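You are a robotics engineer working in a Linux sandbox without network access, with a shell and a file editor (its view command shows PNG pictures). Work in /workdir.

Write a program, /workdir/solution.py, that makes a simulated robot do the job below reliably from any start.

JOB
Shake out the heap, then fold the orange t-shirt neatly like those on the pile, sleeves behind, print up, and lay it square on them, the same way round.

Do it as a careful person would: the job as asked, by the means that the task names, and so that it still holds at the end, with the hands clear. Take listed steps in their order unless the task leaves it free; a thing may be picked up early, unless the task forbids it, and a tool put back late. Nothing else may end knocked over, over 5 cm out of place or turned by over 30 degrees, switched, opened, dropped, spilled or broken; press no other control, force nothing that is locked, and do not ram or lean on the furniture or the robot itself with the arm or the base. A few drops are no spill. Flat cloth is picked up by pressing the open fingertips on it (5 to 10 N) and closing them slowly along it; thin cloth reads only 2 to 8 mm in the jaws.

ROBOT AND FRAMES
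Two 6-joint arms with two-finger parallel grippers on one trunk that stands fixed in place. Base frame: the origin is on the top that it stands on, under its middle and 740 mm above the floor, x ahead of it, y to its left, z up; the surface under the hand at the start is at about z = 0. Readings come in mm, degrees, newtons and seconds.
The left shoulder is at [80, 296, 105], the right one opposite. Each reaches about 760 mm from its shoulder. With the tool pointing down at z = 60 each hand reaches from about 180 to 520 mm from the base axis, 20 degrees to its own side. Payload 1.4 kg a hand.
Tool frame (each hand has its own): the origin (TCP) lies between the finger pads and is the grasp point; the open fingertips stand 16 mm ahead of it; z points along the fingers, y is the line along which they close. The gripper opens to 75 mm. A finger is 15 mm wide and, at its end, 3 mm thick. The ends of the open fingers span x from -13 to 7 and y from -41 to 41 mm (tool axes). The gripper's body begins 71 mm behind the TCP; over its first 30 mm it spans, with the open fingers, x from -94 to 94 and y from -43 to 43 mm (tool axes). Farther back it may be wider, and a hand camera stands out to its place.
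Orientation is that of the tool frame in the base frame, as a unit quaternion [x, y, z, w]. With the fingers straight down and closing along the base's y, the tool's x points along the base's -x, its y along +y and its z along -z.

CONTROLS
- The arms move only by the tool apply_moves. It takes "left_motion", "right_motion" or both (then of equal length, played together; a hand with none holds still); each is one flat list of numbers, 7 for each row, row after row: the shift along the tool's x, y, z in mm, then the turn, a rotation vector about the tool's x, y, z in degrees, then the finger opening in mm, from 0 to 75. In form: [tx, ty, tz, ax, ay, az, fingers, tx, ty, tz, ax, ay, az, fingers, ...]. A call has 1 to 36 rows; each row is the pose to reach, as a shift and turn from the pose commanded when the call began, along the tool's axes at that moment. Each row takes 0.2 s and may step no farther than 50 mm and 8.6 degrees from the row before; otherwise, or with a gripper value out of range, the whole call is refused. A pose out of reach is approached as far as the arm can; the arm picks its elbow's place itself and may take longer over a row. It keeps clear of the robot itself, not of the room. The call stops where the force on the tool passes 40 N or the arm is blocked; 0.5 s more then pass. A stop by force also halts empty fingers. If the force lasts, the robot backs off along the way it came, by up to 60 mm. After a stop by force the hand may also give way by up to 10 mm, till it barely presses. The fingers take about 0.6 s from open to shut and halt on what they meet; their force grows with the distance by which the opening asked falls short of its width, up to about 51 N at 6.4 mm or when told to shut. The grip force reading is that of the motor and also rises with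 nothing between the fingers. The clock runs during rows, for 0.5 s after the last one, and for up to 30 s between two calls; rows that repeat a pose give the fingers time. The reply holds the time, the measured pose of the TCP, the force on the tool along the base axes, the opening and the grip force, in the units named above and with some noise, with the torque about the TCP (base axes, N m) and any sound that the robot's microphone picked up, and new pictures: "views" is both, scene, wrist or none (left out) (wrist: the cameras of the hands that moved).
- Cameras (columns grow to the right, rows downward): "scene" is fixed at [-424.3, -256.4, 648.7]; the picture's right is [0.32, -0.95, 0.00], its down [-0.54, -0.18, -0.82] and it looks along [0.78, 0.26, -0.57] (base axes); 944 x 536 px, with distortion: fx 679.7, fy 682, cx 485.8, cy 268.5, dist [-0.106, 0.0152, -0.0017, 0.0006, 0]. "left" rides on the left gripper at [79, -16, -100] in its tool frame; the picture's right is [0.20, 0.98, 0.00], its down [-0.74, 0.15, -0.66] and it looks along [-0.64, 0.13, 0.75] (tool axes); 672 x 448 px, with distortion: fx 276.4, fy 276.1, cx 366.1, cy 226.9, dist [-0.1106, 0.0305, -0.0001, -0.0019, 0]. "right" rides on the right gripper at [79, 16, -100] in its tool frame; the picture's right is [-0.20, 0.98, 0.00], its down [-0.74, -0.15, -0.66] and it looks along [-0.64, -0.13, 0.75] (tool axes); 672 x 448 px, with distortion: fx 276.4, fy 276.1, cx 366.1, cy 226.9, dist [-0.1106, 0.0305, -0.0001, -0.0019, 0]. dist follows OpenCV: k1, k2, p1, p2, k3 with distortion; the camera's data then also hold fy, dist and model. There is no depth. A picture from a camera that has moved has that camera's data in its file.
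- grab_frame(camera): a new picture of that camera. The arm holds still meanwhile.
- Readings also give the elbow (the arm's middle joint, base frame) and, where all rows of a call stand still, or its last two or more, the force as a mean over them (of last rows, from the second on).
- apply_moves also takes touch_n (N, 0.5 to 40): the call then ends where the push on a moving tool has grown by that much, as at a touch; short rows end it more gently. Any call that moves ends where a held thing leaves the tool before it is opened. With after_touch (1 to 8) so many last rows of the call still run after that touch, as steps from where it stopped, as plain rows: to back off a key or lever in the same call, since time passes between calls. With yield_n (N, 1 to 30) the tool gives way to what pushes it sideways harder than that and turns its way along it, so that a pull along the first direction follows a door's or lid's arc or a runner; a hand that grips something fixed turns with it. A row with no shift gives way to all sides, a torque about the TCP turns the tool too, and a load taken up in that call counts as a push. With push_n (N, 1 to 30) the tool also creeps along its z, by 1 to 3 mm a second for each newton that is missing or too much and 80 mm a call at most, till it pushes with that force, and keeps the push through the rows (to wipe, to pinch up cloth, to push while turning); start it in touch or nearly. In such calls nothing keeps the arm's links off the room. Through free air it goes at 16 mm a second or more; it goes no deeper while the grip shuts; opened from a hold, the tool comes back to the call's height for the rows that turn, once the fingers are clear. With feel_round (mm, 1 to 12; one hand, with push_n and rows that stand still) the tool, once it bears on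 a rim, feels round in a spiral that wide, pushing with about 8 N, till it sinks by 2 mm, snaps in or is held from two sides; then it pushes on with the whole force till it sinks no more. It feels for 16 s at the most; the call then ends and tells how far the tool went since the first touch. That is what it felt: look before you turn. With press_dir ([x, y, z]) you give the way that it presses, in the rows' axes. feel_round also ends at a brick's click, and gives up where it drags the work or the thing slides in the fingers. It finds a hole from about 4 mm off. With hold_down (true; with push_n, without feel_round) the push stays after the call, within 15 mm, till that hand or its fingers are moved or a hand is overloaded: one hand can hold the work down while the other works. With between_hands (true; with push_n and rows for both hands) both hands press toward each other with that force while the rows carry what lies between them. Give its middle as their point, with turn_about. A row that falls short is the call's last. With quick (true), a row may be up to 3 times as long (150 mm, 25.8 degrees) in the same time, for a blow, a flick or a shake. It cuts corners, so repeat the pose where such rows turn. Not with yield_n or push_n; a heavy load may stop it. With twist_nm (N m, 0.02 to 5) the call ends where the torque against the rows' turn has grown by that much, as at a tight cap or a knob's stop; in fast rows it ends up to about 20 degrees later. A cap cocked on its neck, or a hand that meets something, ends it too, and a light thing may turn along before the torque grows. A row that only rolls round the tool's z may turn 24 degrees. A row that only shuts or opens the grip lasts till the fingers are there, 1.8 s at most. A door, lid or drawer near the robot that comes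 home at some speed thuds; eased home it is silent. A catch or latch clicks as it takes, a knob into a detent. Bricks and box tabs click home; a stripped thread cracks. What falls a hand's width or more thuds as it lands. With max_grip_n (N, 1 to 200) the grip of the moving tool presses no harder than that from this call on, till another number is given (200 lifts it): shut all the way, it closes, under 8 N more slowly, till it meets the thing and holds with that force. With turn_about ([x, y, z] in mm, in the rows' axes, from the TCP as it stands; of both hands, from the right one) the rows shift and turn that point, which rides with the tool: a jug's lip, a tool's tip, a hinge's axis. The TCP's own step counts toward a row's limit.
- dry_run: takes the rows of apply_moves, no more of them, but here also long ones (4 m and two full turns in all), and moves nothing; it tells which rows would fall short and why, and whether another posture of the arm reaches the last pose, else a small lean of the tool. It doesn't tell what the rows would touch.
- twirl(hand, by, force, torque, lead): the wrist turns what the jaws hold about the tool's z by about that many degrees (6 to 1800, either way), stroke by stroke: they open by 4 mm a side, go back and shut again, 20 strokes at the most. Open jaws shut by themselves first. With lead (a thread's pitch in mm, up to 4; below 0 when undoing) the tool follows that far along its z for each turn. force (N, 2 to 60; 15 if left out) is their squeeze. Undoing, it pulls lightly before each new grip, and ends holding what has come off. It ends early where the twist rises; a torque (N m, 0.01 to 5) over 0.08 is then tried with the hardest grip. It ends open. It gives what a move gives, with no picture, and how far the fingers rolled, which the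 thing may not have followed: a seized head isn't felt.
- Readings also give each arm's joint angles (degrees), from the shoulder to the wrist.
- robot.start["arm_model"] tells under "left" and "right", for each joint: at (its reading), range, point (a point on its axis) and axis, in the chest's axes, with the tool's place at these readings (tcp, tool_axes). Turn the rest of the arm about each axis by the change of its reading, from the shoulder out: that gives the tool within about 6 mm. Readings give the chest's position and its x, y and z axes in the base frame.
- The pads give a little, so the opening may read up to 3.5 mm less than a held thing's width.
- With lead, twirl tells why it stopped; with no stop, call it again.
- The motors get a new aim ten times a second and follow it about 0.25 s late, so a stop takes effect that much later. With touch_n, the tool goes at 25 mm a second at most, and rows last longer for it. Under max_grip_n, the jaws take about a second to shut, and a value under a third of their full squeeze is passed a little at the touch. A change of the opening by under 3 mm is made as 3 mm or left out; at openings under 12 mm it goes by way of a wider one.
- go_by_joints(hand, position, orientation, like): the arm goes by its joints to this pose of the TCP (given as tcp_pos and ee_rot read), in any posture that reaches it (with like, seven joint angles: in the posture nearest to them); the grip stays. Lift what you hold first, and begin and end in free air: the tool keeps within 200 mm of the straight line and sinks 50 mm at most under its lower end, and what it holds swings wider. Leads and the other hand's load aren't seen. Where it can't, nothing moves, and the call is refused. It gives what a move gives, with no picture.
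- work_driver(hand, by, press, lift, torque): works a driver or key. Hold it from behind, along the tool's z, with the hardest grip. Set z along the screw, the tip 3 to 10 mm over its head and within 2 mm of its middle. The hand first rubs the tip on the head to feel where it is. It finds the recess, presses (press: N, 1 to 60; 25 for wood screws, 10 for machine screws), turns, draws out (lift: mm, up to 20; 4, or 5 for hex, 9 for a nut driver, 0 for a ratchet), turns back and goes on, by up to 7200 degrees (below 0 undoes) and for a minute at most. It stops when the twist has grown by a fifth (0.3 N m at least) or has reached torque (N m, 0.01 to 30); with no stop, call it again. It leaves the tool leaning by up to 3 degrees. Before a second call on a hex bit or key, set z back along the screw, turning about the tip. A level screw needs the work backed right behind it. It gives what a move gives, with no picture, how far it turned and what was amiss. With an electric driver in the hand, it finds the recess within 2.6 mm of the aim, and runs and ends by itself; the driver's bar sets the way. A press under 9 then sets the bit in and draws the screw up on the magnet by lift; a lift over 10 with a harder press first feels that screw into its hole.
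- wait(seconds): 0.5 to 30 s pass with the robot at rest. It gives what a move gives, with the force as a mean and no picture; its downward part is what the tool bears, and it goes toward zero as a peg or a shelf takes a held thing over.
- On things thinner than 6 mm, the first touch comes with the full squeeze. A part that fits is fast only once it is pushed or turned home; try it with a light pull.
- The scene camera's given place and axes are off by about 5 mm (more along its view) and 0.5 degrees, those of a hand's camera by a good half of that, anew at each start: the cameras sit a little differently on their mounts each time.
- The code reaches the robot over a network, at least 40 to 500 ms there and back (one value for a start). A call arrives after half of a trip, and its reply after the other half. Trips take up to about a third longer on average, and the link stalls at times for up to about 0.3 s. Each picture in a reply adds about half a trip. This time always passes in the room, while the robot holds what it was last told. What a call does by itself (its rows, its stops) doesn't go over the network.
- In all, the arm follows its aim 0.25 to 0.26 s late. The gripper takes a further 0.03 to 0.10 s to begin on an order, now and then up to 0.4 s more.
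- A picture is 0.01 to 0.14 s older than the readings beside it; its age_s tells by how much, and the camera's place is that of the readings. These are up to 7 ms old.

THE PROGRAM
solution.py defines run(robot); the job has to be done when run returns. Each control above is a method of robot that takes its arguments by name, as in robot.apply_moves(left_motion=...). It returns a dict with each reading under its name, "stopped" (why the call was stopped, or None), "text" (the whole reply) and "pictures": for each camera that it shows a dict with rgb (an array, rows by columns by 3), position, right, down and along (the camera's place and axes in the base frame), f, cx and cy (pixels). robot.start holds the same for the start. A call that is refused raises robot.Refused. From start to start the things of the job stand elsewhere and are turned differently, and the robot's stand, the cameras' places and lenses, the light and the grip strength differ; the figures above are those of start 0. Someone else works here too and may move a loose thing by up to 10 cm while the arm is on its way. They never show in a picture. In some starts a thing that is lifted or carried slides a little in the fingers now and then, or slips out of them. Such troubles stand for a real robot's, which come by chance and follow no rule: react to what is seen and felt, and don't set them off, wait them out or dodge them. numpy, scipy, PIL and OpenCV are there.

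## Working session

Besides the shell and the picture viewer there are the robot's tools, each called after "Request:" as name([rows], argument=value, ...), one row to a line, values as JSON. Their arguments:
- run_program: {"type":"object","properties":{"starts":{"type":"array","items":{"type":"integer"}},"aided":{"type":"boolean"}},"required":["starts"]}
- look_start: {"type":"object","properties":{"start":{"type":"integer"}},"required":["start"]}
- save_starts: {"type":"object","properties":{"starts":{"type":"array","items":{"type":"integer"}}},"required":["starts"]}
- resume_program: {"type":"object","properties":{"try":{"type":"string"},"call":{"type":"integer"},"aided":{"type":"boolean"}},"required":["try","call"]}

Start 0 reads:
time: 0.0
left_tcp_pos: [298.8, 243.2, 119.6]
left_ee_rot: [0.0, 1.0, 0.0, -0.008]
left_ft_force: [-0.2, 0.7, -0.9]
left_moment: [0.0, 0.06, 0.01]
left_opening: 75.0
left_grip_force: 0.1
left_joint angles: [11.2, 4.3, 0.0, 101.5, 75.1, 89.8, 11.2]
left_elbow: [99.0, 292.0, 367.9]
right_tcp_pos: [297.9, -243.5, 124.1]
right_ee_rot: [-0.001, 1.0, -0.001, -0.015]
right_ft_force: [0.2, 0.5, -0.3]
right_moment: [0.01, 0.01, -0.02]
right_opening: 75.0
right_grip_force: 0.0
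right_joint angles: [11.2, 4.9, 0.0, 100.0, 76.8, 89.7, 11.1]
right_elbow: [101.9, -292.0, 367.9]
chest position: [-0.1, -0.1, 105.1]
chest axes: [[1.0, 0.0, 0.0], [0.0, 1.0, 0.0], [0.0, 0.0, 1.0]]
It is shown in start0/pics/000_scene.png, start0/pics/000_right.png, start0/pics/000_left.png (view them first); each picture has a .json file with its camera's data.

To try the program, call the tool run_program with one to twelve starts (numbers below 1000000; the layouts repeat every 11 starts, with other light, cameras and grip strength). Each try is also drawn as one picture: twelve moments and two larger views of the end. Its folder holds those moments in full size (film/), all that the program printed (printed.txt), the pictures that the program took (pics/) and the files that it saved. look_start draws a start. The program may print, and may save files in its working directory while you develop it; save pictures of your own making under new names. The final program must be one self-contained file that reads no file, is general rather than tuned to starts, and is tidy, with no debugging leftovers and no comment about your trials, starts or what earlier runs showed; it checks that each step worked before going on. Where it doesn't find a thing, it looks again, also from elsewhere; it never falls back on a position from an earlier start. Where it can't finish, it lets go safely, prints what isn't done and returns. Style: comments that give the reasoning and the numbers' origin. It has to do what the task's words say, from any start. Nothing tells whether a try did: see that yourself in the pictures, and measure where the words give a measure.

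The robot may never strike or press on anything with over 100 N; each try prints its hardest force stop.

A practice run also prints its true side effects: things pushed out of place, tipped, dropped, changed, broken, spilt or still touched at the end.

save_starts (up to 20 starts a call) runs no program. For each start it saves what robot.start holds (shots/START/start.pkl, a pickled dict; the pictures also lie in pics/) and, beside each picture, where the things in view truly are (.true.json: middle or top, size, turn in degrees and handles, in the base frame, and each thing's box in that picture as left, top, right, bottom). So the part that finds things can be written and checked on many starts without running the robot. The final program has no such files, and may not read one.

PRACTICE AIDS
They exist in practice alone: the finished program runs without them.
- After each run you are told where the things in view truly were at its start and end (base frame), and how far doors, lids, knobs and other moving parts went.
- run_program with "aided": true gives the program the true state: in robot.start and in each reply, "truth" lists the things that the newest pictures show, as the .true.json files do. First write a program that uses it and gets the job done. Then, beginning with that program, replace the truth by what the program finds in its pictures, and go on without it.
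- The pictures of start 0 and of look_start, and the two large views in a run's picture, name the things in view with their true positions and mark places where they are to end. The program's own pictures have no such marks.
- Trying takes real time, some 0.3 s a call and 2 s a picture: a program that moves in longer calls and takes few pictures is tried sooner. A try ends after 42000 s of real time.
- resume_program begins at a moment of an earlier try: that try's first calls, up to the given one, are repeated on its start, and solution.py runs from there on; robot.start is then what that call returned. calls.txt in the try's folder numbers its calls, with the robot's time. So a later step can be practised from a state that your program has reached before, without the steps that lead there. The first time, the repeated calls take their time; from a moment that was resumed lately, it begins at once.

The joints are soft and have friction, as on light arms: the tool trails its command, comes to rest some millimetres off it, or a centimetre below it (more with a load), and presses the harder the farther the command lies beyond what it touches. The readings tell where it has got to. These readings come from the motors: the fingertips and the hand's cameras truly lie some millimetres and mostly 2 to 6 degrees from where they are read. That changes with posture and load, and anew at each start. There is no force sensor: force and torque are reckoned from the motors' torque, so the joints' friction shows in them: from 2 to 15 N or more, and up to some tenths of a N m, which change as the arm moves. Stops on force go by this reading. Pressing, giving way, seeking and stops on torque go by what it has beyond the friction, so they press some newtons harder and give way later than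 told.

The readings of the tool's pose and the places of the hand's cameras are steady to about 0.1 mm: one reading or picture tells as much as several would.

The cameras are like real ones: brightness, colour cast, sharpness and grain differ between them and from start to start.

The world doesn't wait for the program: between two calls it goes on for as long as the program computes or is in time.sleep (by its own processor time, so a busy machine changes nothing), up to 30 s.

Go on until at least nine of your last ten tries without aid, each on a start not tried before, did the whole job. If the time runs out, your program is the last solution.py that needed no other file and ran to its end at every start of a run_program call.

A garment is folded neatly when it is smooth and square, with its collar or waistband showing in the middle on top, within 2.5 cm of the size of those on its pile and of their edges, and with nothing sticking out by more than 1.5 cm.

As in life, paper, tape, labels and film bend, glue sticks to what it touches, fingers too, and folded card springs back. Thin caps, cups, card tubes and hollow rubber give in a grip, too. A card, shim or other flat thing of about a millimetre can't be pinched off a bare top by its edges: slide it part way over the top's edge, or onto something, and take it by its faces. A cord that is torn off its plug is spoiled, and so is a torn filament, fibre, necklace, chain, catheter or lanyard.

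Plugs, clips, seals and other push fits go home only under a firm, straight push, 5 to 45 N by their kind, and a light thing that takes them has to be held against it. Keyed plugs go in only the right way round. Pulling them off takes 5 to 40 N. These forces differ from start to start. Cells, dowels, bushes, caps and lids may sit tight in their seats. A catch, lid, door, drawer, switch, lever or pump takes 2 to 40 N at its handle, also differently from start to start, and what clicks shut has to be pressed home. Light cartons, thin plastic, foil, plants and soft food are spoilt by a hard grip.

```bash
cd /workdir; ls -laR . | head -50; cat start0/pics/*.json; nproc; free -g; python3 -V
```

```text
.:
total 16
drwxr-xr-x  4 agent agent 4096 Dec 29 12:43 .
drwxr-xr-x 22 root  root  4096 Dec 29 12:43 ..
drwxr-xr-x  2 agent agent 4096 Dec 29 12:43 pics
drwxr-xr-x  3 agent agent 4096 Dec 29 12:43 start0

./pics:
total 8
drwxr-xr-x 2 agent agent 4096 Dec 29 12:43 .
drwxr-xr-x 4 agent agent 4096 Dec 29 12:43 ..

./start0:
total 12
drwxr-xr-x 3 agent agent 4096 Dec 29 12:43 .
drwxr-xr-x 4 agent agent 4096 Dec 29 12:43 ..
drwxr-xr-x 2 agent agent 4096 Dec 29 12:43 pics

./start0/pics:
total 1280
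drwxr-xr-x 2 agent agent   4096 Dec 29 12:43 .
drwxr-xr-x 3 agent agent   4096 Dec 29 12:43 ..
-rw-r--r-- 1 agent agent    271 Jan  1  1970 000_left.json
-rw-r--r-- 1 agent agent 401211 Jan  1  1970 000_left.png
-rw-r--r-- 1 agent agent    278 Jan  1  1970 000_right.json
-rw-r--r-- 1 agent agent 366672 Jan  1  1970 000_right.png
-rw-r--r-- 1 agent agent    275 Jan  1  1970 000_scene.json
-rw-r--r-- 1 agent agent 518218 Jan  1  1970 000_scene.png
{"position": [221.8, 227.0, 220.5], "right": [-0.2038, 0.979, 0.0026], "down": [0.7502, 0.1544, 0.643], "along": [0.629, 0.1329, -0.7659], "f": 276.4, "cx": 366.1, "cy": 226.9, "fy": 276.1, "dist": [-0.1106, 0.0305, -0.0001, -0.0019, 0], "model": "radial", "age_s": 0.08}{"position": [222.1, -226.4, 226.4], "right": [0.2004, 0.9797, -0.0082], "down": [0.7597, -0.1502, 0.6327], "along": [0.6187, -0.1329, -0.7743], "f": 276.4, "cx": 366.1, "cy": 226.9, "fy": 276.1, "dist": [-0.1106, 0.0305, -0.0001, -0.0019, 0], "model": "radial", "age_s": 0.096}{"position": [-424.3, -256.4, 648.7], "right": [0.3167, -0.9485, 0.0], "down": [-0.5381, -0.1797, -0.8235], "along": [0.7811, 0.2608, -0.5673], "f": 679.7, "cx": 485.8, "cy": 268.5, "fy": 682.0, "dist": [-0.106, 0.0152, -0.0017, 0.0006, 0], "model": "radial", "age_s": 0.099}2
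               total        used        free      shared  buff/cache   available
Mem:               3           0           3           0           0           3
Swap:              0           0           0
Python 3.13.15
```

View /workdir/start0/pics/000_scene.png

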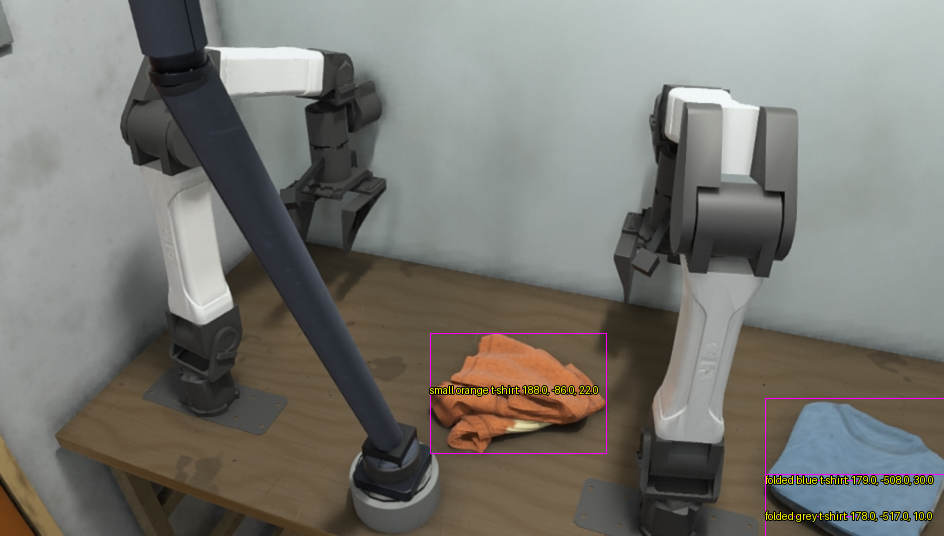

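View /workdir/start0/pics/000_right.png

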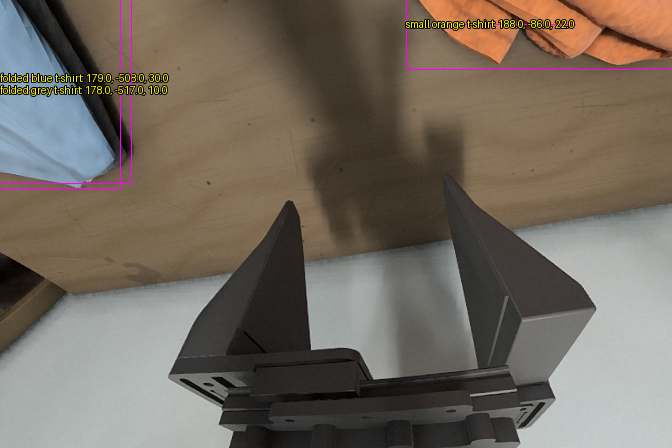

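View /workdir/start0/pics/000_left.png

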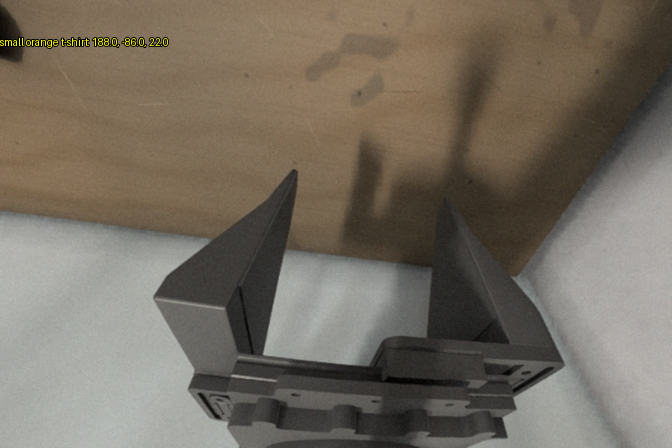

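Request:
save_starts(starts=[0,1,2,3,4,5,6,7,8,9,10,11,12,13,14,15,16,17,18,19])

```text
shots/0: start.pkl, pics/000_scene.true.json, pics/000_right.true.json, pics/000_left.true.json
shots/1: start.pkl, pics/000_scene.true.json, pics/000_right.true.json, pics/000_left.true.json
shots/2: start.pkl, pics/000_scene.true.json, pics/000_right.true.json, pics/000_left.true.json
shots/3: start.pkl, pics/000_scene.true.json, pics/000_right.true.json, pics/000_left.true.json
shots/4: start.pkl, pics/000_scene.true.json, pics/000_right.true.json, pics/000_left.true.json
shots/5: start.pkl, pics/000_scene.true.json, pics/000_right.true.json, pics/000_left.true.json
shots/6: start.pkl, pics/000_scene.true.json, pics/000_right.true.json, pics/000_left.true.json
shots/7: start.pkl, pics/000_scene.true.json, pics/000_right.true.json, pics/000_left.true.json
shots/8: start.pkl, pics/000_scene.true.json, pics/000_right.true.json, pics/000_left.true.json
shots/9: start.pkl, pics/000_scene.true.json, pics/000_right.true.json, pics/000_left.true.json
shots/10: start.pkl, pics/000_scene.true.json, pics/000_right.true.json, pics/000_left.true.json
shots/11: start.pkl, pics/000_scene.true.json, pics/000_right.true.json, pics/000_left.true.json
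shots/12: start.pkl, pics/000_scene.true.json, pics/000_right.true.json, pics/000_left.true.json
shots/13: start.pkl, pics/000_scene.true.json, pics/000_right.true.json, pics/000_left.true.json
shots/14: start.pkl, pics/000_scene.true.json, pics/000_right.true.json, pics/000_left.true.json
shots/15: start.pkl, pics/000_scene.true.json, pics/000_right.true.json, pics/000_left.true.json
shots/16: start.pkl, pics/000_scene.true.json, pics/000_right.true.json, pics/000_left.true.json
shots/17: start.pkl, pics/000_scene.true.json, pics/000_right.true.json, pics/000_left.true.json
shots/18: start.pkl, pics/000_scene.true.json, pics/000_right.true.json, pics/000_left.true.json
shots/19: start.pkl, pics/000_scene.true.json, pics/000_right.true.json, pics/000_left.true.json
```

```bash
cd /workdir; ls shots/0 shots/0/pics; cat shots/0/pics/000_scene.true.json; echo; python3 -c "
import pickle,pprint
s=pickle.load(open('shots/0/start.pkl','rb'))
for k,v in s.items():
    if k=='pictures':
        for c,p in v.items(): print(c,{a:(b if a!='rgb' else b.shape) for a,b in p.items()})
    else: print(k, pprint.pformat(v,width=200))
"; pip list 2>/dev/null; which gcc g++ cc clang
```

```text
shots/0:
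pics
start.pkl

shots/0/pics:
000_left.json
000_left.png
000_left.true.json
000_right.json
000_right.png
000_right.true.json
000_scene.json
000_scene.png
000_scene.true.json
{"time_s": 0.0, "things": [{"name": "small orange t-shirt", "centre": [188.0, -86.0, 22.0], "corners": [[133.0, 11.0, 36.0], [89.0, -73.0, 2.0], [211.0, -202.0, 6.0], [287.0, -25.0, 21.0]], "top_z": 56.0, "own_corners": [[276.0, -80.0, 2.0], [216.0, -10.0, 10.0], [134.0, 6.0, 15.0], [207.0, -190.0, 1.0]], "lies_open": 0.23, "neck": [96.0, -26.0, 7.0], "box": [430, 333, 606, 453]}, {"name": "folded blue t-shirt", "centre": [179.0, -508.0, 30.0], "size": [180.0, 199.0, 20.0], "yaw": -112.0, "tilt": 0, "foot_top_z": [20.0, 41.0], "box": [765, 398, 949, 557]}, {"name": "folded grey t-shirt", "centre": [178.0, -517.0, 10.0], "size": [180.0, 199.0, 20.0], "yaw": -115.0, "tilt": 0, "foot_top_z": [-2.0, 22.0], "box": [765, 474, 948, 557]}]}
stopped None
text ('time: 0.0\n'
 'left_tcp_pos: [298.8, 243.2, 119.6]\n'
 'left_ee_rot: [0.0, 1.0, 0.0, -0.008]\n'
 'left_ft_force: [-0.2, 0.7, -0.9]\n'
 'left_moment: [0.0, 0.06, 0.01]\n'
 'left_opening: 75.0\n'
 'left_grip_force: 0.1\n'
 'left_joint angles: [11.2, 4.3, 0.0, 101.5, 75.1, 89.8, 11.2]\n'
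 'left_elbow: [99.0, 292.0, 367.9]\n'
 'right_tcp_pos: [297.9, -243.5, 124.1]\n'
 'right_ee_rot: [-0.001, 1.0, -0.001, -0.015]\n'
 'right_ft_force: [0.2, 0.5, -0.3]\n'
 'right_moment: [0.01, 0.01, -0.02]\n'
 'right_opening: 75.0\n'
 'right_grip_force: 0.0\n'
 'right_joint angles: [11.2, 4.9, 0.0, 100.0, 76.8, 89.7, 11.1]\n'
 'right_elbow: [101.9, -292.0, 367.9]\n'
 'chest position: [-0.1, -0.1, 105.1]\n'
 'chest axes: [[1.0, 0.0, 0.0], [0.0, 1.0, 0.0], [0.0, 0.0, 1.0]]')
time 0.0
left_tcp_pos [298.8, 243.2, 119.6]
left_ee_rot [0.0, 1.0, 0.0, -0.008]
left_ft_force [-0.2, 0.7, -0.9]
left_moment [0.0, 0.06, 0.01]
left_opening 75.0
left_grip_force 0.1
left_joint angles [11.2, 4.3, 0.0, 101.5, 75.1, 89.8, 11.2]
left_elbow [99.0, 292.0, 367.9]
right_tcp_pos [297.9, -243.5, 124.1]
right_ee_rot [-0.001, 1.0, -0.001, -0.015]
right_ft_force [0.2, 0.5, -0.3]
right_moment [0.01, 0.01, -0.02]
right_opening 75.0
right_grip_force 0.0
right_joint angles [11.2, 4.9, 0.0, 100.0, 76.8, 89.7, 11.1]
right_elbow [101.9, -292.0, 367.9]
chest position [-0.1, -0.1, 105.1]
chest axes [[1.0, 0.0, 0.0], [0.0, 1.0, 0.0], [0.0, 0.0, 1.0]]
scene {'position': array([-424.3, -256.4,  648.7]), 'right': array([ 0.3167, -0.9485,  0.    ]), 'down': array([-0.5381, -0.1797, -0.8235]), 'along': array([ 0.7811,  0.2608, -0.5673]), 'f': 679.7, 'cx': 485.8, 'cy': 268.5, 'fy': 682.0, 'dist': array([-0.106 ,  0.0152, -0.0017,  0.0006,  0.    ]), 'model': 'radial', 'age_s': 0.099, 'rgb': (536, 944, 3)}
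right {'position': array([ 222.1, -226.4,  226.4]), 'right': array([ 0.2004,  0.9797, -0.0082]), 'down': array([ 0.7597, -0.1502,  0.6327]), 'along': array([ 0.6187, -0.1329, -0.7743]), 'f': 276.4, 'cx': 366.1, 'cy': 226.9, 'fy': 276.1, 'dist': array([-1.106e-01,  3.050e-02, -1.000e-04, -1.900e-03,  0.000e+00]), 'model': 'radial', 'age_s': 0.096, 'rgb': (448, 672, 3)}
left {'position': array([221.8, 227. , 220.5]), 'right': array([-0.2038,  0.979 ,  0.0026]), 'down': array([0.7502, 0.1544, 0.643 ]), 'along': array([ 0.629 ,  0.1329, -0.7659]), 'f': 276.4, 'cx': 366.1, 'cy': 226.9, 'fy': 276.1, 'dist': array([-1.106e-01,  3.050e-02, -1.000e-04, -1.900e-03,  0.000e+00]), 'model': 'radial', 'age_s': 0.08, 'rgb': (448, 672, 3)}
arm_model {'left': {'at': [11.24, 4.35, 0.0, 101.49, 75.08, 89.77, 11.23],
          'axis': [[0.0, 0.0, -1.0], [0.1949, 0.9808, 0.0], [0.0, 0.0, 0.0], [0.1949, 0.9808, 0.0], [0.1949, 0.9808, 0.0], [0.9807, -0.1949, -0.016], [0.0164, 0.0008, 0.9999]],
          'point': [[60.0, 300.0, -40.9], [79.6, 296.1, 0.0], [79.6, 296.1, 0.0], [99.2, 292.2, 263.3], [346.5, 243.0, 254.2], [384.1, 235.6, 179.5], [344.7, 243.3, 144.9]],
          'range': [[-148.0, 173.0], [-88.0, 118.0], [0.0, 0.0], [2.0, 175.0], [-88.0, 88.0], [2.0, 178.0], [-118.0, 118.0]],
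          'slides': [False, False, False, False, False, False, False],
          'tcp': [298.6, 243.2, 14.6],
          'tool_axes': [[-0.9999, 0.0001, 0.0164], [0.0001, 1.0, -0.0008], [-0.0164, -0.0008, -0.9999]]},
 'right': {'at': [11.24, 4.91, 0.0, 99.99, 76.82, 89.74, 11.14],
           'axis': [[0.0, 0.0, 1.0], [-0.1949, 0.9808, 0.0], [0.0, 0.0, 0.0], [-0.1949, 0.9808, 0.0], [-0.1949, 0.9808, 0.0], [-0.9804, -0.1948, 0.0301], [-0.0304, -0.0014, -0.9995]],
           'point': [[60.0, -300.0, -40.9], [79.6, -296.1, 0.0], [79.6, -296.1, 0.0], [101.8, -291.7, 263.1], [349.1, -242.5, 258.1], [385.7, -235.3, 182.9], [345.9, -243.0, 148.8]],
           'range': [[-148.0, 173.0], [-88.0, 118.0], [0.0, 0.0], [2.0, 175.0], [-88.0, 88.0], [2.0, 178.0], [-118.0, 118.0]],
           'slides': [False, False, False, False, False, False, False],
           'tcp': [297.9, -243.3, 19.2],
           'tool_axes': [[-0.9995, -0.0016, 0.0304], [-0.0016, 1.0, -0.0013], [-0.0304, -0.0014, -0.9995]]}}which: no gcc in (/usr/local/sbin:/usr/local/bin:/usr/sbin:/usr/bin:/sbin:/bin)
which: no g++ in (/usr/local/sbin:/usr/local/bin:/usr/sbin:/usr/bin:/sbin:/bin)
which: no cc in (/usr/local/sbin:/usr/local/bin:/usr/sbin:/usr/bin:/sbin:/bin)
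which: no clang in (/usr/local/sbin:/usr/local/bin:/usr/sbin:/usr/bin:/sbin:/bin)
```

```bash
cd /workdir; mkdir -p tmp; python3 -c "
import json,cv2,numpy as np
ims=[]
for i in range(20):
    t=json.load(open(f'shots/{i}/pics/000_scene.true.json'))
    c=json.load(open(f'shots/{i}/pics/000_scene.json'))
    print(i,c['position'],c['along'],c['f'])
    print('   ',json.dumps(t))
    im=cv2.imread(f'shots/{i}/pics/000_scene.png'); im=cv2.resize(im,(630,357)); cv2.putText(im,str(i),(10,30),0,1,(0,0,255),2); ims.append(im)
cv2.imwrite('tmp/a.png',np.vstack([np.hstack(ims[r*3:r*3+3]) for r in range(4)]))
"
```

```text
0 [-424.3, -256.4, 648.7] [0.7811, 0.2608, -0.5673] 679.7
    {"time_s": 0.0, "things": [{"name": "small orange t-shirt", "centre": [188.0, -86.0, 22.0], "corners": [[133.0, 11.0, 36.0], [89.0, -73.0, 2.0], [211.0, -202.0, 6.0], [287.0, -25.0, 21.0]], "top_z": 56.0, "own_corners": [[276.0, -80.0, 2.0], [216.0, -10.0, 10.0], [134.0, 6.0, 15.0], [207.0, -190.0, 1.0]], "lies_open": 0.23, "neck": [96.0, -26.0, 7.0], "box": [430, 333, 606, 453]}, {"name": "folded blue t-shirt", "centre": [179.0, -508.0, 30.0], "size": [180.0, 199.0, 20.0], "yaw": -112.0, "tilt": 0, "foot_top_z": [20.0, 41.0], "box": [765, 398, 949, 557]}, {"name": "folded grey t-shirt", "centre": [178.0, -517.0, 10.0], "size": [180.0, 199.0, 20.0], "yaw": -115.0, "tilt": 0, "foot_top_z": [-2.0, 22.0], "box": [765, 474, 948, 557]}]}
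1 [193.3, -444.5, 783.7] [-0.08, 0.5905, -0.8031] 553.1
    {"time_s": 0.0, "things": [{"name": "small orange t-shirt", "centre": [191.0, 209.0, 22.0], "corners": [[199.0, 319.0, 36.0], [117.0, 274.0, 2.0], [162.0, 99.0, 7.0], [308.0, 204.0, 21.0]], "top_z": 56.0, "own_corners": [[268.0, 165.0, 2.0], [258.0, 256.0, 10.0], [198.0, 315.0, 15.0], [150.0, 111.0, 1.0]], "lies_open": 0.24, "neck": [148.0, 309.0, 7.0], "box": [485, 179, 595, 286]}, {"name": "folded blue t-shirt", "centre": [228.0, -123.0, 30.0], "size": [180.0, 199.0, 20.0], "yaw": -92.0, "tilt": 0, "foot_top_z": [20.0, 41.0], "box": [465, 428, 595, 470]}, {"name": "folded grey t-shirt", "centre": [233.0, -130.0, 10.0], "size": [180.0, 199.0, 20.0], "yaw": -94.0, "tilt": 0, "foot_top_z": [-2.0, 22.0], "box": [468, 445, 594, 480]}]}
2 [-371.8, -274.9, 694.5] [0.6699, 0.3683, -0.6446] 679.7
    {"time_s": 0.0, "things": [{"name": "small orange t-shirt", "centre": [171.0, -87.0, 22.0], "corners": [[112.0, 14.0, 21.0], [73.0, -140.0, 36.0], [258.0, -120.0, 28.0], [275.0, -47.0, 5.0]], "top_z": 56.0, "own_corners": [[167.0, 1.0, 2.0], [95.0, -57.0, 10.0], [78.0, -138.0, 15.0], [275.0, -70.0, 1.0]], "lies_open": 0.24, "neck": [109.0, -178.0, 7.0], "box": [472, 332, 630, 466]}, {"name": "folded blue t-shirt", "centre": [134.0, -521.0, 30.0], "size": [180.0, 199.0, 20.0], "yaw": -76.0, "tilt": 0, "foot_top_z": [20.0, 41.0], "box": [826, 469, 978, 554]}, {"name": "folded grey t-shirt", "centre": [141.0, -522.0, 10.0], "size": [180.0, 199.0, 20.0], "yaw": -79.0, "tilt": 0, "foot_top_z": [-2.0, 22.0], "box": [826, 498, 843, 554]}]}
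3 [-225.2, -357.4, 759.5] [0.4539, 0.4966, -0.7399] 679.7
    {"time_s": 0.0, "things": [{"name": "small orange t-shirt", "centre": [189.0, -86.0, 22.0], "corners": [[145.0, 15.0, 36.0], [92.0, -63.0, 2.0], [199.0, -205.0, 6.0], [294.0, -37.0, 21.0]], "top_z": 56.0, "own_corners": [[277.0, -90.0, 2.0], [225.0, -14.0, 10.0], [145.0, 11.0, 15.0], [197.0, -192.0, 1.0]], "lies_open": 0.24, "neck": [103.0, -18.0, 7.0], "box": [488, 311, 658, 443]}, {"name": "folded blue t-shirt", "centre": [114.0, -507.0, 30.0], "size": [180.0, 199.0, 20.0], "yaw": -99.0, "tilt": 0, "foot_top_z": [20.0, 41.0]}, {"name": "folded grey t-shirt", "centre": [117.0, -515.0, 10.0], "size": [180.0, 199.0, 20.0], "yaw": -102.0, "tilt": 0, "foot_top_z": [-2.0, 22.0]}]}
4 [200.0, -625.2, 611.4] [-0.0904, 0.7817, -0.617] 679.7
    {"time_s": 0.0, "things": [{"name": "small orange t-shirt", "centre": [168.0, -92.0, 22.0], "corners": [[244.0, -10.0, 5.0], [68.0, -33.0, 12.0], [104.0, -182.0, 36.0], [261.0, -83.0, 28.0]], "top_z": 56.0, "own_corners": [[125.0, -14.0, 2.0], [87.0, -98.0, 10.0], [107.0, -179.0, 15.0], [254.0, -30.0, 1.0]], "lies_open": 0.24, "neck": [153.0, -201.0, 7.0], "box": [444, 341, 605, 485]}, {"name": "folded blue t-shirt", "centre": [214.0, -496.0, 30.0], "size": [180.0, 199.0, 20.0], "yaw": -69.0, "tilt": 0, "foot_top_z": [20.0, 41.0]}, {"name": "folded grey t-shirt", "centre": [221.0, -496.0, 10.0], "size": [180.0, 199.0, 20.0], "yaw": -72.0, "tilt": 0, "foot_top_z": [-2.0, 22.0]}]}
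5 [-387.3, -257.2, 685.1] [0.735, 0.2591, -0.6266] 679.7
    {"time_s": 0.0, "things": [{"name": "small orange t-shirt", "centre": [169.0, -89.0, 22.0], "corners": [[263.0, -28.0, 5.0], [91.0, -3.0, 21.0], [85.0, -161.0, 36.0], [261.0, -103.0, 28.0]], "top_z": 56.0, "own_corners": [[147.0, -4.0, 2.0], [89.0, -75.0, 10.0], [89.0, -159.0, 15.0], [268.0, -50.0, 1.0]], "lies_open": 0.24, "neck": [128.0, -191.0, 7.0], "box": [416, 331, 581, 458]}, {"name": "folded blue t-shirt", "centre": [220.0, -482.0, 30.0], "size": [180.0, 199.0, 20.0], "yaw": -88.0, "tilt": 0, "foot_top_z": [20.0, 41.0], "box": [746, 371, 904, 516]}, {"name": "folded grey t-shirt", "centre": [227.0, -488.0, 10.0], "size": [180.0, 199.0, 20.0], "yaw": -90.0, "tilt": 0, "foot_top_z": [-2.0, 22.0], "box": [749, 422, 897, 523]}]}
6 [-260.0, -399.7, 706.2] [0.4886, 0.5426, -0.6832] 679.7
    {"time_s": 0.0, "things": [{"name": "small orange t-shirt", "centre": [172.0, -86.0, 22.0], "corners": [[135.0, 25.0, 21.0], [67.0, -118.0, 36.0], [139.0, -179.0, 2.0], [286.0, -74.0, 7.0]], "top_z": 56.0, "own_corners": [[186.0, 2.0, 2.0], [104.0, -41.0, 10.0], [71.0, -118.0, 15.0], [278.0, -89.0, 1.0]], "lies_open": 0.24, "neck": [95.0, -163.0, 7.0], "box": [488, 330, 642, 470]}, {"name": "folded blue t-shirt", "centre": [151.0, -509.0, 30.0], "size": [180.0, 199.0, 20.0], "yaw": -91.0, "tilt": 0, "foot_top_z": [20.0, 41.0], "box": [820, 540, 883, 554]}, {"name": "folded grey t-shirt", "centre": [157.0, -516.0, 10.0], "size": [180.0, 199.0, 20.0], "yaw": -93.0, "tilt": 0, "foot_top_z": [-2.0, 22.0]}]}
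7 [-345.0, -277.2, 715.7] [0.6328, 0.3737, -0.6781] 679.7
    {"time_s": 0.0, "things": [{"name": "small orange t-shirt", "centre": [169.0, -89.0, 22.0], "corners": [[264.0, -29.0, 5.0], [92.0, -2.0, 21.0], [84.0, -160.0, 37.0], [261.0, -104.0, 28.0]], "top_z": 56.0, "own_corners": [[148.0, -3.0, 2.0], [89.0, -74.0, 10.0], [88.0, -158.0, 15.0], [268.0, -51.0, 1.0]], "lies_open": 0.24, "neck": [127.0, -190.0, 7.0], "box": [476, 319, 640, 459]}, {"name": "folded blue t-shirt", "centre": [131.0, -514.0, 30.0], "size": [180.0, 199.0, 20.0], "yaw": -84.0, "tilt": 0, "foot_top_z": [20.0, 41.0], "box": [830, 470, 978, 554]}, {"name": "folded grey t-shirt", "centre": [138.0, -518.0, 10.0], "size": [180.0, 199.0, 20.0], "yaw": -87.0, "tilt": 0, "foot_top_z": [-2.0, 22.0], "box": [830, 536, 833, 554]}]}
8 [-398.7, -266.2, 664.0] [0.7519, 0.2699, -0.6014] 679.7
    {"time_s": 0.0, "things": [{"name": "small orange t-shirt", "centre": [168.0, -93.0, 22.0], "corners": [[240.0, -6.0, 5.0], [65.0, -39.0, 12.0], [109.0, -186.0, 37.0], [260.0, -79.0, 28.0]], "top_z": 56.0, "own_corners": [[121.0, -17.0, 2.0], [88.0, -103.0, 10.0], [112.0, -183.0, 15.0], [251.0, -26.0, 1.0]], "lies_open": 0.24, "neck": [159.0, -202.0, 7.0], "box": [428, 333, 592, 450]}, {"name": "folded blue t-shirt", "centre": [184.0, -505.0, 30.0], "size": [180.0, 199.0, 20.0], "yaw": -87.0, "tilt": 0, "foot_top_z": [20.0, 41.0], "box": [763, 390, 938, 545]}, {"name": "folded grey t-shirt", "centre": [191.0, -511.0, 10.0], "size": [180.0, 199.0, 20.0], "yaw": -89.0, "tilt": 0, "foot_top_z": [-2.0, 22.0], "box": [769, 442, 930, 553]}]}
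9 [-245.7, -541.8, 568.0] [0.5483, 0.6709, -0.4992] 679.7
    {"time_s": 0.0, "things": [{"name": "small orange t-shirt", "centre": [186.0, -106.0, 22.0], "corners": [[237.0, -21.0, 2.0], [70.0, -81.0, 6.0], [201.0, -221.0, 21.0], [296.0, -94.0, 36.0]], "top_z": 56.0, "own_corners": [[156.0, -189.0, 2.0], [244.0, -162.0, 10.0], [291.0, -94.0, 15.0], [82.0, -82.0, 1.0]], "lies_open": 0.24, "neck": [277.0, -45.0, 7.0], "box": [447, 343, 593, 476]}, {"name": "folded blue t-shirt", "centre": [219.0, -471.0, 30.0], "size": [180.0, 199.0, 20.0], "yaw": -95.0, "tilt": 0, "foot_top_z": [20.0, 41.0], "box": [734, 495, 909, 558]}, {"name": "folded grey t-shirt", "centre": [223.0, -478.0, 10.0], "size": [180.0, 199.0, 20.0], "yaw": -98.0, "tilt": 0, "foot_top_z": [-2.0, 22.0]}]}
10 [-412.1, -294.7, 629.2] [0.7751, 0.302, -0.555] 679.7
    {"time_s": 0.0, "things": [{"name": "small orange t-shirt", "centre": [179.0, -107.0, 22.0], "corners": [[156.0, -17.0, 28.0], [86.0, -44.0, 5.0], [136.0, -215.0, 12.0], [278.0, -157.0, 37.0]], "top_z": 56.0, "own_corners": [[109.0, -161.0, 2.0], [197.0, -186.0, 10.0], [274.0, -154.0, 15.0], [105.0, -32.0, 1.0]], "lies_open": 0.24, "neck": [288.0, -105.0, 7.0], "box": [435, 347, 603, 473]}, {"name": "folded blue t-shirt", "centre": [80.0, -512.0, 30.0], "size": [180.0, 199.0, 20.0], "yaw": -76.0, "tilt": 0, "foot_top_z": [20.0, 41.0], "box": [772, 482, 951, 557]}, {"name": "folded grey t-shirt", "centre": [87.0, -513.0, 10.0], "size": [180.0, 199.0, 20.0], "yaw": -78.0, "tilt": 0, "foot_top_z": [-2.0, 22.0], "box": [773, 519, 788, 556]}]}
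11 [-222.1, -511.4, 631.2] [0.5107, 0.6355, -0.579] 679.7
    {"time_s": 0.0, "things": [{"name": "small orange t-shirt", "centre": [188.0, -86.0, 22.0], "corners": [[133.0, 11.0, 36.0], [89.0, -73.0, 2.0], [211.0, -202.0, 6.0], [287.0, -25.0, 21.0]], "top_z": 56.0, "own_corners": [[276.0, -80.0, 2.0], [216.0, -10.0, 10.0], [134.0, 6.0, 15.0], [207.0, -190.0, 1.0]], "lies_open": 0.23, "neck": [96.0, -26.0, 7.0], "box": [427, 335, 577, 451]}, {"name": "folded blue t-shirt", "centre": [179.0, -508.0, 30.0], "size": [180.0, 199.0, 20.0], "yaw": -112.0, "tilt": 0, "foot_top_z": [20.0, 41.0]}, {"name": "folded grey t-shirt", "centre": [178.0, -517.0, 10.0], "size": [180.0, 199.0, 20.0], "yaw": -115.0, "tilt": 0, "foot_top_z": [-2.0, 22.0]}]}
12 [-394.4, 95.4, 686.4] [0.7628, -0.0963, -0.6394] 679.7
    {"time_s": 0.0, "things": [{"name": "small orange t-shirt", "centre": [191.0, 209.0, 22.0], "corners": [[199.0, 319.0, 36.0], [117.0, 274.0, 2.0], [162.0, 99.0, 7.0], [308.0, 204.0, 21.0]], "top_z": 56.0, "own_corners": [[268.0, 165.0, 2.0], [258.0, 256.0, 10.0], [198.0, 315.0, 15.0], [150.0, 111.0, 1.0]], "lies_open": 0.24, "neck": [148.0, 309.0, 7.0], "box": [274, 319, 434, 444]}, {"name": "folded blue t-shirt", "centre": [228.0, -123.0, 30.0], "size": [180.0, 199.0, 20.0], "yaw": -92.0, "tilt": 0, "foot_top_z": [20.0, 41.0], "box": [523, 290, 669, 393]}, {"name": "folded grey t-shirt", "centre": [233.0, -130.0, 10.0], "size": [180.0, 199.0, 20.0], "yaw": -94.0, "tilt": 0, "foot_top_z": [-2.0, 22.0], "box": [539, 366, 667, 398]}]}
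13 [-216.3, -469.8, 680.8] [0.4144, 0.6306, -0.6563] 679.7
    {"time_s": 0.0, "things": [{"name": "small orange t-shirt", "centre": [171.0, -87.0, 22.0], "corners": [[112.0, 14.0, 21.0], [73.0, -140.0, 36.0], [258.0, -120.0, 28.0], [275.0, -47.0, 5.0]], "top_z": 56.0, "own_corners": [[167.0, 1.0, 2.0], [95.0, -57.0, 10.0], [78.0, -138.0, 15.0], [275.0, -70.0, 1.0]], "lies_open": 0.24, "neck": [109.0, -178.0, 7.0], "box": [496, 340, 656, 481]}, {"name": "folded blue t-shirt", "centre": [134.0, -521.0, 30.0], "size": [180.0, 199.0, 20.0], "yaw": -76.0, "tilt": 0, "foot_top_z": [20.0, 41.0]}, {"name": "folded grey t-shirt", "centre": [141.0, -522.0, 10.0], "size": [180.0, 199.0, 20.0], "yaw": -79.0, "tilt": 0, "foot_top_z": [-2.0, 22.0]}]}
14 [-109.8, -389.6, 797.0] [0.2777, 0.546, -0.7904] 679.7
    {"time_s": 0.0, "things": [{"name": "small orange t-shirt", "centre": [189.0, -86.0, 22.0], "corners": [[145.0, 15.0, 36.0], [92.0, -63.0, 2.0], [199.0, -205.0, 6.0], [294.0, -37.0, 21.0]], "top_z": 56.0, "own_corners": [[277.0, -90.0, 2.0], [225.0, -14.0, 10.0], [145.0, 11.0, 15.0], [197.0, -192.0, 1.0]], "lies_open": 0.24, "neck": [103.0, -18.0, 7.0], "box": [501, 316, 650, 454]}, {"name": "folded blue t-shirt", "centre": [114.0, -507.0, 30.0], "size": [180.0, 199.0, 20.0], "yaw": -99.0, "tilt": 0, "foot_top_z": [20.0, 41.0]}, {"name": "folded grey t-shirt", "centre": [117.0, -515.0, 10.0], "size": [180.0, 199.0, 20.0], "yaw": -102.0, "tilt": 0, "foot_top_z": [-2.0, 22.0]}]}
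15 [-200.9, -565.0, 573.1] [0.4858, 0.7085, -0.5119] 679.7
    {"time_s": 0.0, "things": [{"name": "small orange t-shirt", "centre": [168.0, -92.0, 22.0], "corners": [[244.0, -10.0, 5.0], [68.0, -33.0, 12.0], [104.0, -182.0, 36.0], [261.0, -83.0, 28.0]], "top_z": 56.0, "own_corners": [[125.0, -14.0, 2.0], [87.0, -98.0, 10.0], [107.0, -179.0, 15.0], [254.0, -30.0, 1.0]], "lies_open": 0.24, "neck": [153.0, -201.0, 7.0], "box": [409, 355, 552, 484]}, {"name": "folded blue t-shirt", "centre": [214.0, -496.0, 30.0], "size": [180.0, 199.0, 20.0], "yaw": -69.0, "tilt": 0, "foot_top_z": [20.0, 41.0], "box": [755, 544, 824, 557]}, {"name": "folded grey t-shirt", "centre": [221.0, -496.0, 10.0], "size": [180.0, 199.0, 20.0], "yaw": -72.0, "tilt": 0, "foot_top_z": [-2.0, 22.0]}]}
16 [-272.6, -285.9, 769.0] [0.5328, 0.3927, -0.7496] 679.7
    {"time_s": 0.0, "things": [{"name": "small orange t-shirt", "centre": [169.0, -89.0, 22.0], "corners": [[263.0, -28.0, 5.0], [91.0, -3.0, 21.0], [85.0, -161.0, 36.0], [261.0, -103.0, 28.0]], "top_z": 56.0, "own_corners": [[147.0, -4.0, 2.0], [89.0, -75.0, 10.0], [89.0, -159.0, 15.0], [268.0, -50.0, 1.0]], "lies_open": 0.24, "neck": [128.0, -191.0, 7.0], "box": [481, 310, 643, 459]}, {"name": "folded blue t-shirt", "centre": [220.0, -482.0, 30.0], "size": [180.0, 199.0, 20.0], "yaw": -88.0, "tilt": 0, "foot_top_z": [20.0, 41.0], "box": [800, 430, 980, 555]}, {"name": "folded grey t-shirt", "centre": [227.0, -488.0, 10.0], "size": [180.0, 199.0, 20.0], "yaw": -90.0, "tilt": 0, "foot_top_z": [-2.0, 22.0], "box": [798, 508, 815, 555]}]}
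17 [-309.4, -355.0, 699.3] [0.5689, 0.4835, -0.6653] 679.7
    {"time_s": 0.0, "things": [{"name": "small orange t-shirt", "centre": [172.0, -86.0, 22.0], "corners": [[135.0, 25.0, 21.0], [67.0, -118.0, 36.0], [139.0, -179.0, 2.0], [286.0, -74.0, 7.0]], "top_z": 56.0, "own_corners": [[186.0, 2.0, 2.0], [104.0, -41.0, 10.0], [71.0, -118.0, 15.0], [278.0, -89.0, 1.0]], "lies_open": 0.24, "neck": [95.0, -163.0, 7.0], "box": [483, 327, 638, 465]}, {"name": "folded blue t-shirt", "centre": [151.0, -509.0, 30.0], "size": [180.0, 199.0, 20.0], "yaw": -91.0, "tilt": 0, "foot_top_z": [20.0, 41.0], "box": [821, 501, 950, 554]}, {"name": "folded grey t-shirt", "centre": [157.0, -516.0, 10.0], "size": [180.0, 199.0, 20.0], "yaw": -93.0, "tilt": 0, "foot_top_z": [-2.0, 22.0]}]}
18 [-179.0, -428.8, 736.1] [0.368, 0.5814, -0.7256] 679.7
    {"time_s": 0.0, "things": [{"name": "small orange t-shirt", "centre": [169.0, -89.0, 22.0], "corners": [[264.0, -29.0, 5.0], [92.0, -2.0, 21.0], [84.0, -160.0, 37.0], [261.0, -104.0, 28.0]], "top_z": 56.0, "own_corners": [[148.0, -3.0, 2.0], [89.0, -74.0, 10.0], [88.0, -158.0, 15.0], [268.0, -51.0, 1.0]], "lies_open": 0.24, "neck": [127.0, -190.0, 7.0], "box": [489, 329, 644, 474]}, {"name": "folded blue t-shirt", "centre": [131.0, -514.0, 30.0], "size": [180.0, 199.0, 20.0], "yaw": -84.0, "tilt": 0, "foot_top_z": [20.0, 41.0]}, {"name": "folded grey t-shirt", "centre": [138.0, -518.0, 10.0], "size": [180.0, 199.0, 20.0], "yaw": -87.0, "tilt": 0, "foot_top_z": [-2.0, 22.0]}]}
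19 [-158.2, -517.4, 661.5] [0.4198, 0.6461, -0.6374] 679.7
    {"time_s": 0.0, "things": [{"name": "small orange t-shirt", "centre": [168.0, -93.0, 22.0], "corners": [[240.0, -6.0, 5.0], [65.0, -39.0, 12.0], [109.0, -186.0, 37.0], [260.0, -79.0, 28.0]], "top_z": 56.0, "own_corners": [[121.0, -17.0, 2.0], [88.0, -103.0, 10.0], [112.0, -183.0, 15.0], [251.0, -26.0, 1.0]], "lies_open": 0.24, "neck": [159.0, -202.0, 7.0], "box": [422, 334, 559, 477]}, {"name": "folded blue t-shirt", "centre": [184.0, -505.0, 30.0], "size": [180.0, 199.0, 20.0], "yaw": -87.0, "tilt": 0, "foot_top_z": [20.0, 41.0]}, {"name": "folded grey t-shirt", "centre": [191.0, -511.0, 10.0], "size": [180.0, 199.0, 20.0], "yaw": -89.0, "tilt": 0, "foot_top_z": [-2.0, 22.0]}]}
```

View /workdir/tmp/a.png

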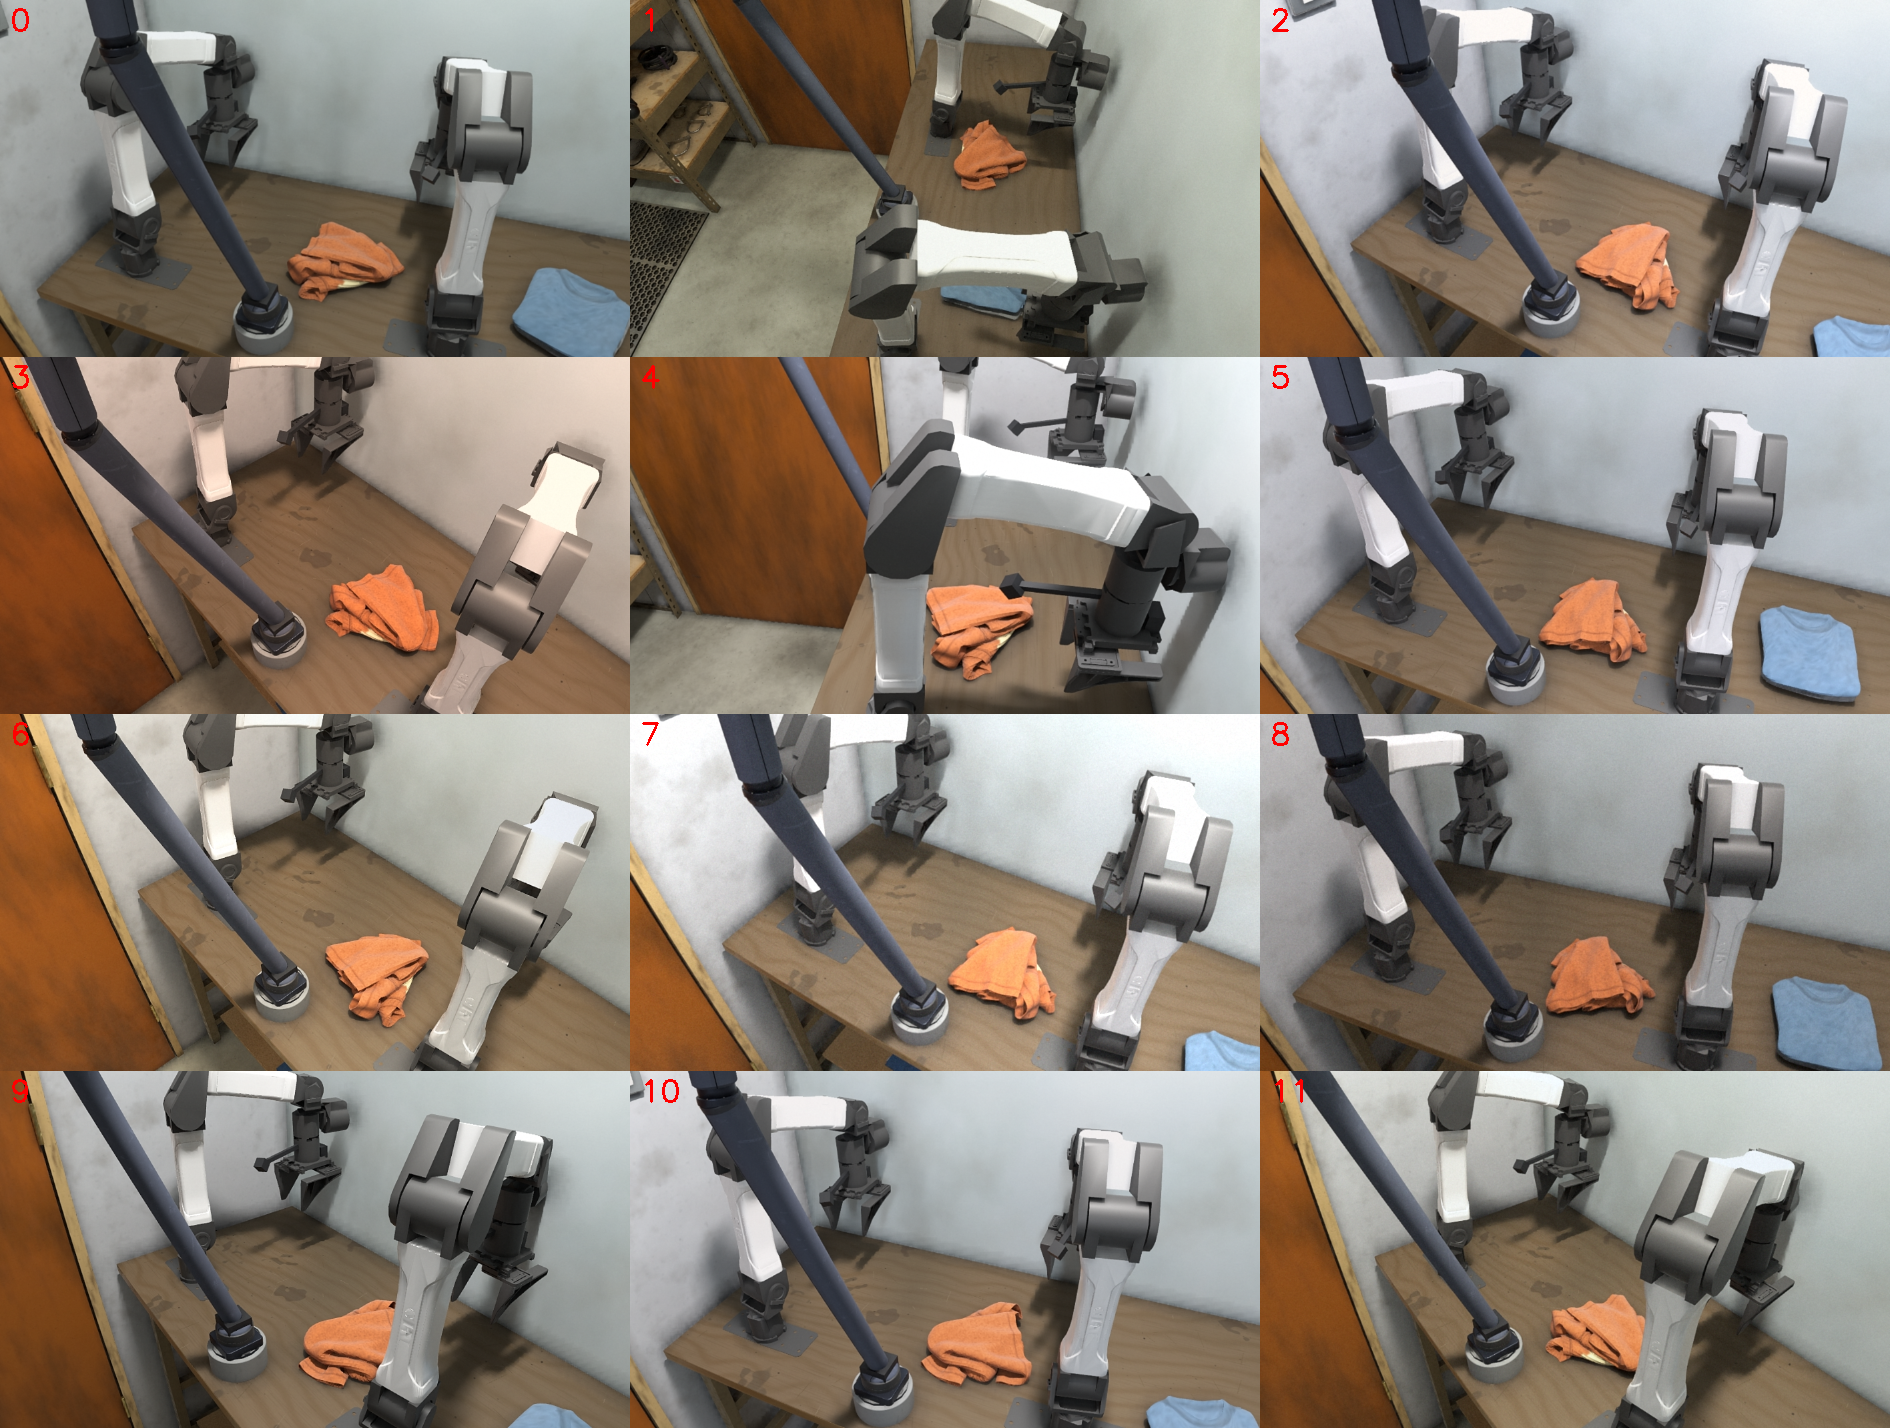

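```bash
cd /workdir; cat > tmp/vis.py <<'EOF'
import numpy as np, cv2, pickle, json
def project(cam,P):
    P=np.asarray(P,float); d=P-np.asarray(cam['position'])
    z=d@np.asarray(cam['along']); zz=np.where(z>1,z,1)
    x=d@np.asarray(cam['right'])/zz; y=d@np.asarray(cam['down'])/zz
    k1,k2,p1,p2,k3=cam['dist']; r2=x*x+y*y
    k=1+k1*r2+k2*r2*r2+k3*r2**3
    u=cam['f']*(x*k+2*p1*x*y+p2*(r2+2*x*x))+cam['cx']; v=cam['fy']*(y*k+p1*(r2+2*y*y)+2*p2*x*y)+cam['cy']
    bad=(z<=1)|(r2>4)
    return np.stack([np.where(bad,-1e4,u),np.where(bad,-1e4,v)],-1)
def top(cam,z=0,x0=-150,x1=550,y0=-800,y1=650,s=1.0,grid=True):
    xs=np.arange(x1,x0,-1/s); ys=np.arange(y1,y0,-1/s)
    X,Y=np.meshgrid(xs,ys,indexing='ij')
    uv=project(cam,np.stack([X,Y,np.full_like(X,z)],-1)).astype(np.float32)
    im=cv2.remap(np.ascontiguousarray(cam['rgb'][...,::-1]),uv[...,0],uv[...,1],cv2.INTER_LINEAR)
    if grid:
        for x in range(-100,600,100):
            r=int((x1-x)*s); cv2.line(im,(0,r),(im.shape[1],r),(0,255,0),1) if 0 else None
            for y in range(-800,700,100):
                c=int((y1-y)*s); cv2.drawMarker(im,(c,r),(0,255,0),cv2.MARKER_CROSS,6)
                if x==0: cv2.putText(im,str(y),(c,im.shape[0]-5),0,.4,(0,255,255))
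            cv2.putText(im,str(x),(0,r),0,.4,(0,255,255))
    return im
def load(png):
    c=json.load(open(png[:-4]+'.json')); c['rgb']=cv2.imread(png)[...,::-1].copy()
    for k in ('position','right','down','along','dist'): c[k]=np.array(c[k],float)
    return c
EOF
cd tmp; python3 -c "
from vis import *
ims=[top(load(f'../shots/{i}/pics/000_scene.png'),s=.65) for i in (0,1,5,12,3,4)]
cv2.imwrite('a.png',np.vstack([np.hstack(ims[r*2:r*2+2]) for r in range(3)]))
ims=[]
for i in range(12):
    a=top(load(f'../shots/{i}/pics/000_left.png'),s=.43); b=top(load(f'../shots/{i}/pics/000_right.png'),s=.43)
    w=int(650*.43); a[:,w:]=b[:,w:]; ims.append(a)
cv2.imwrite('b.png',np.vstack([np.hstack(ims[r*3:r*3+3]) for r in range(4)]))
"
```

```text
(no output)
```

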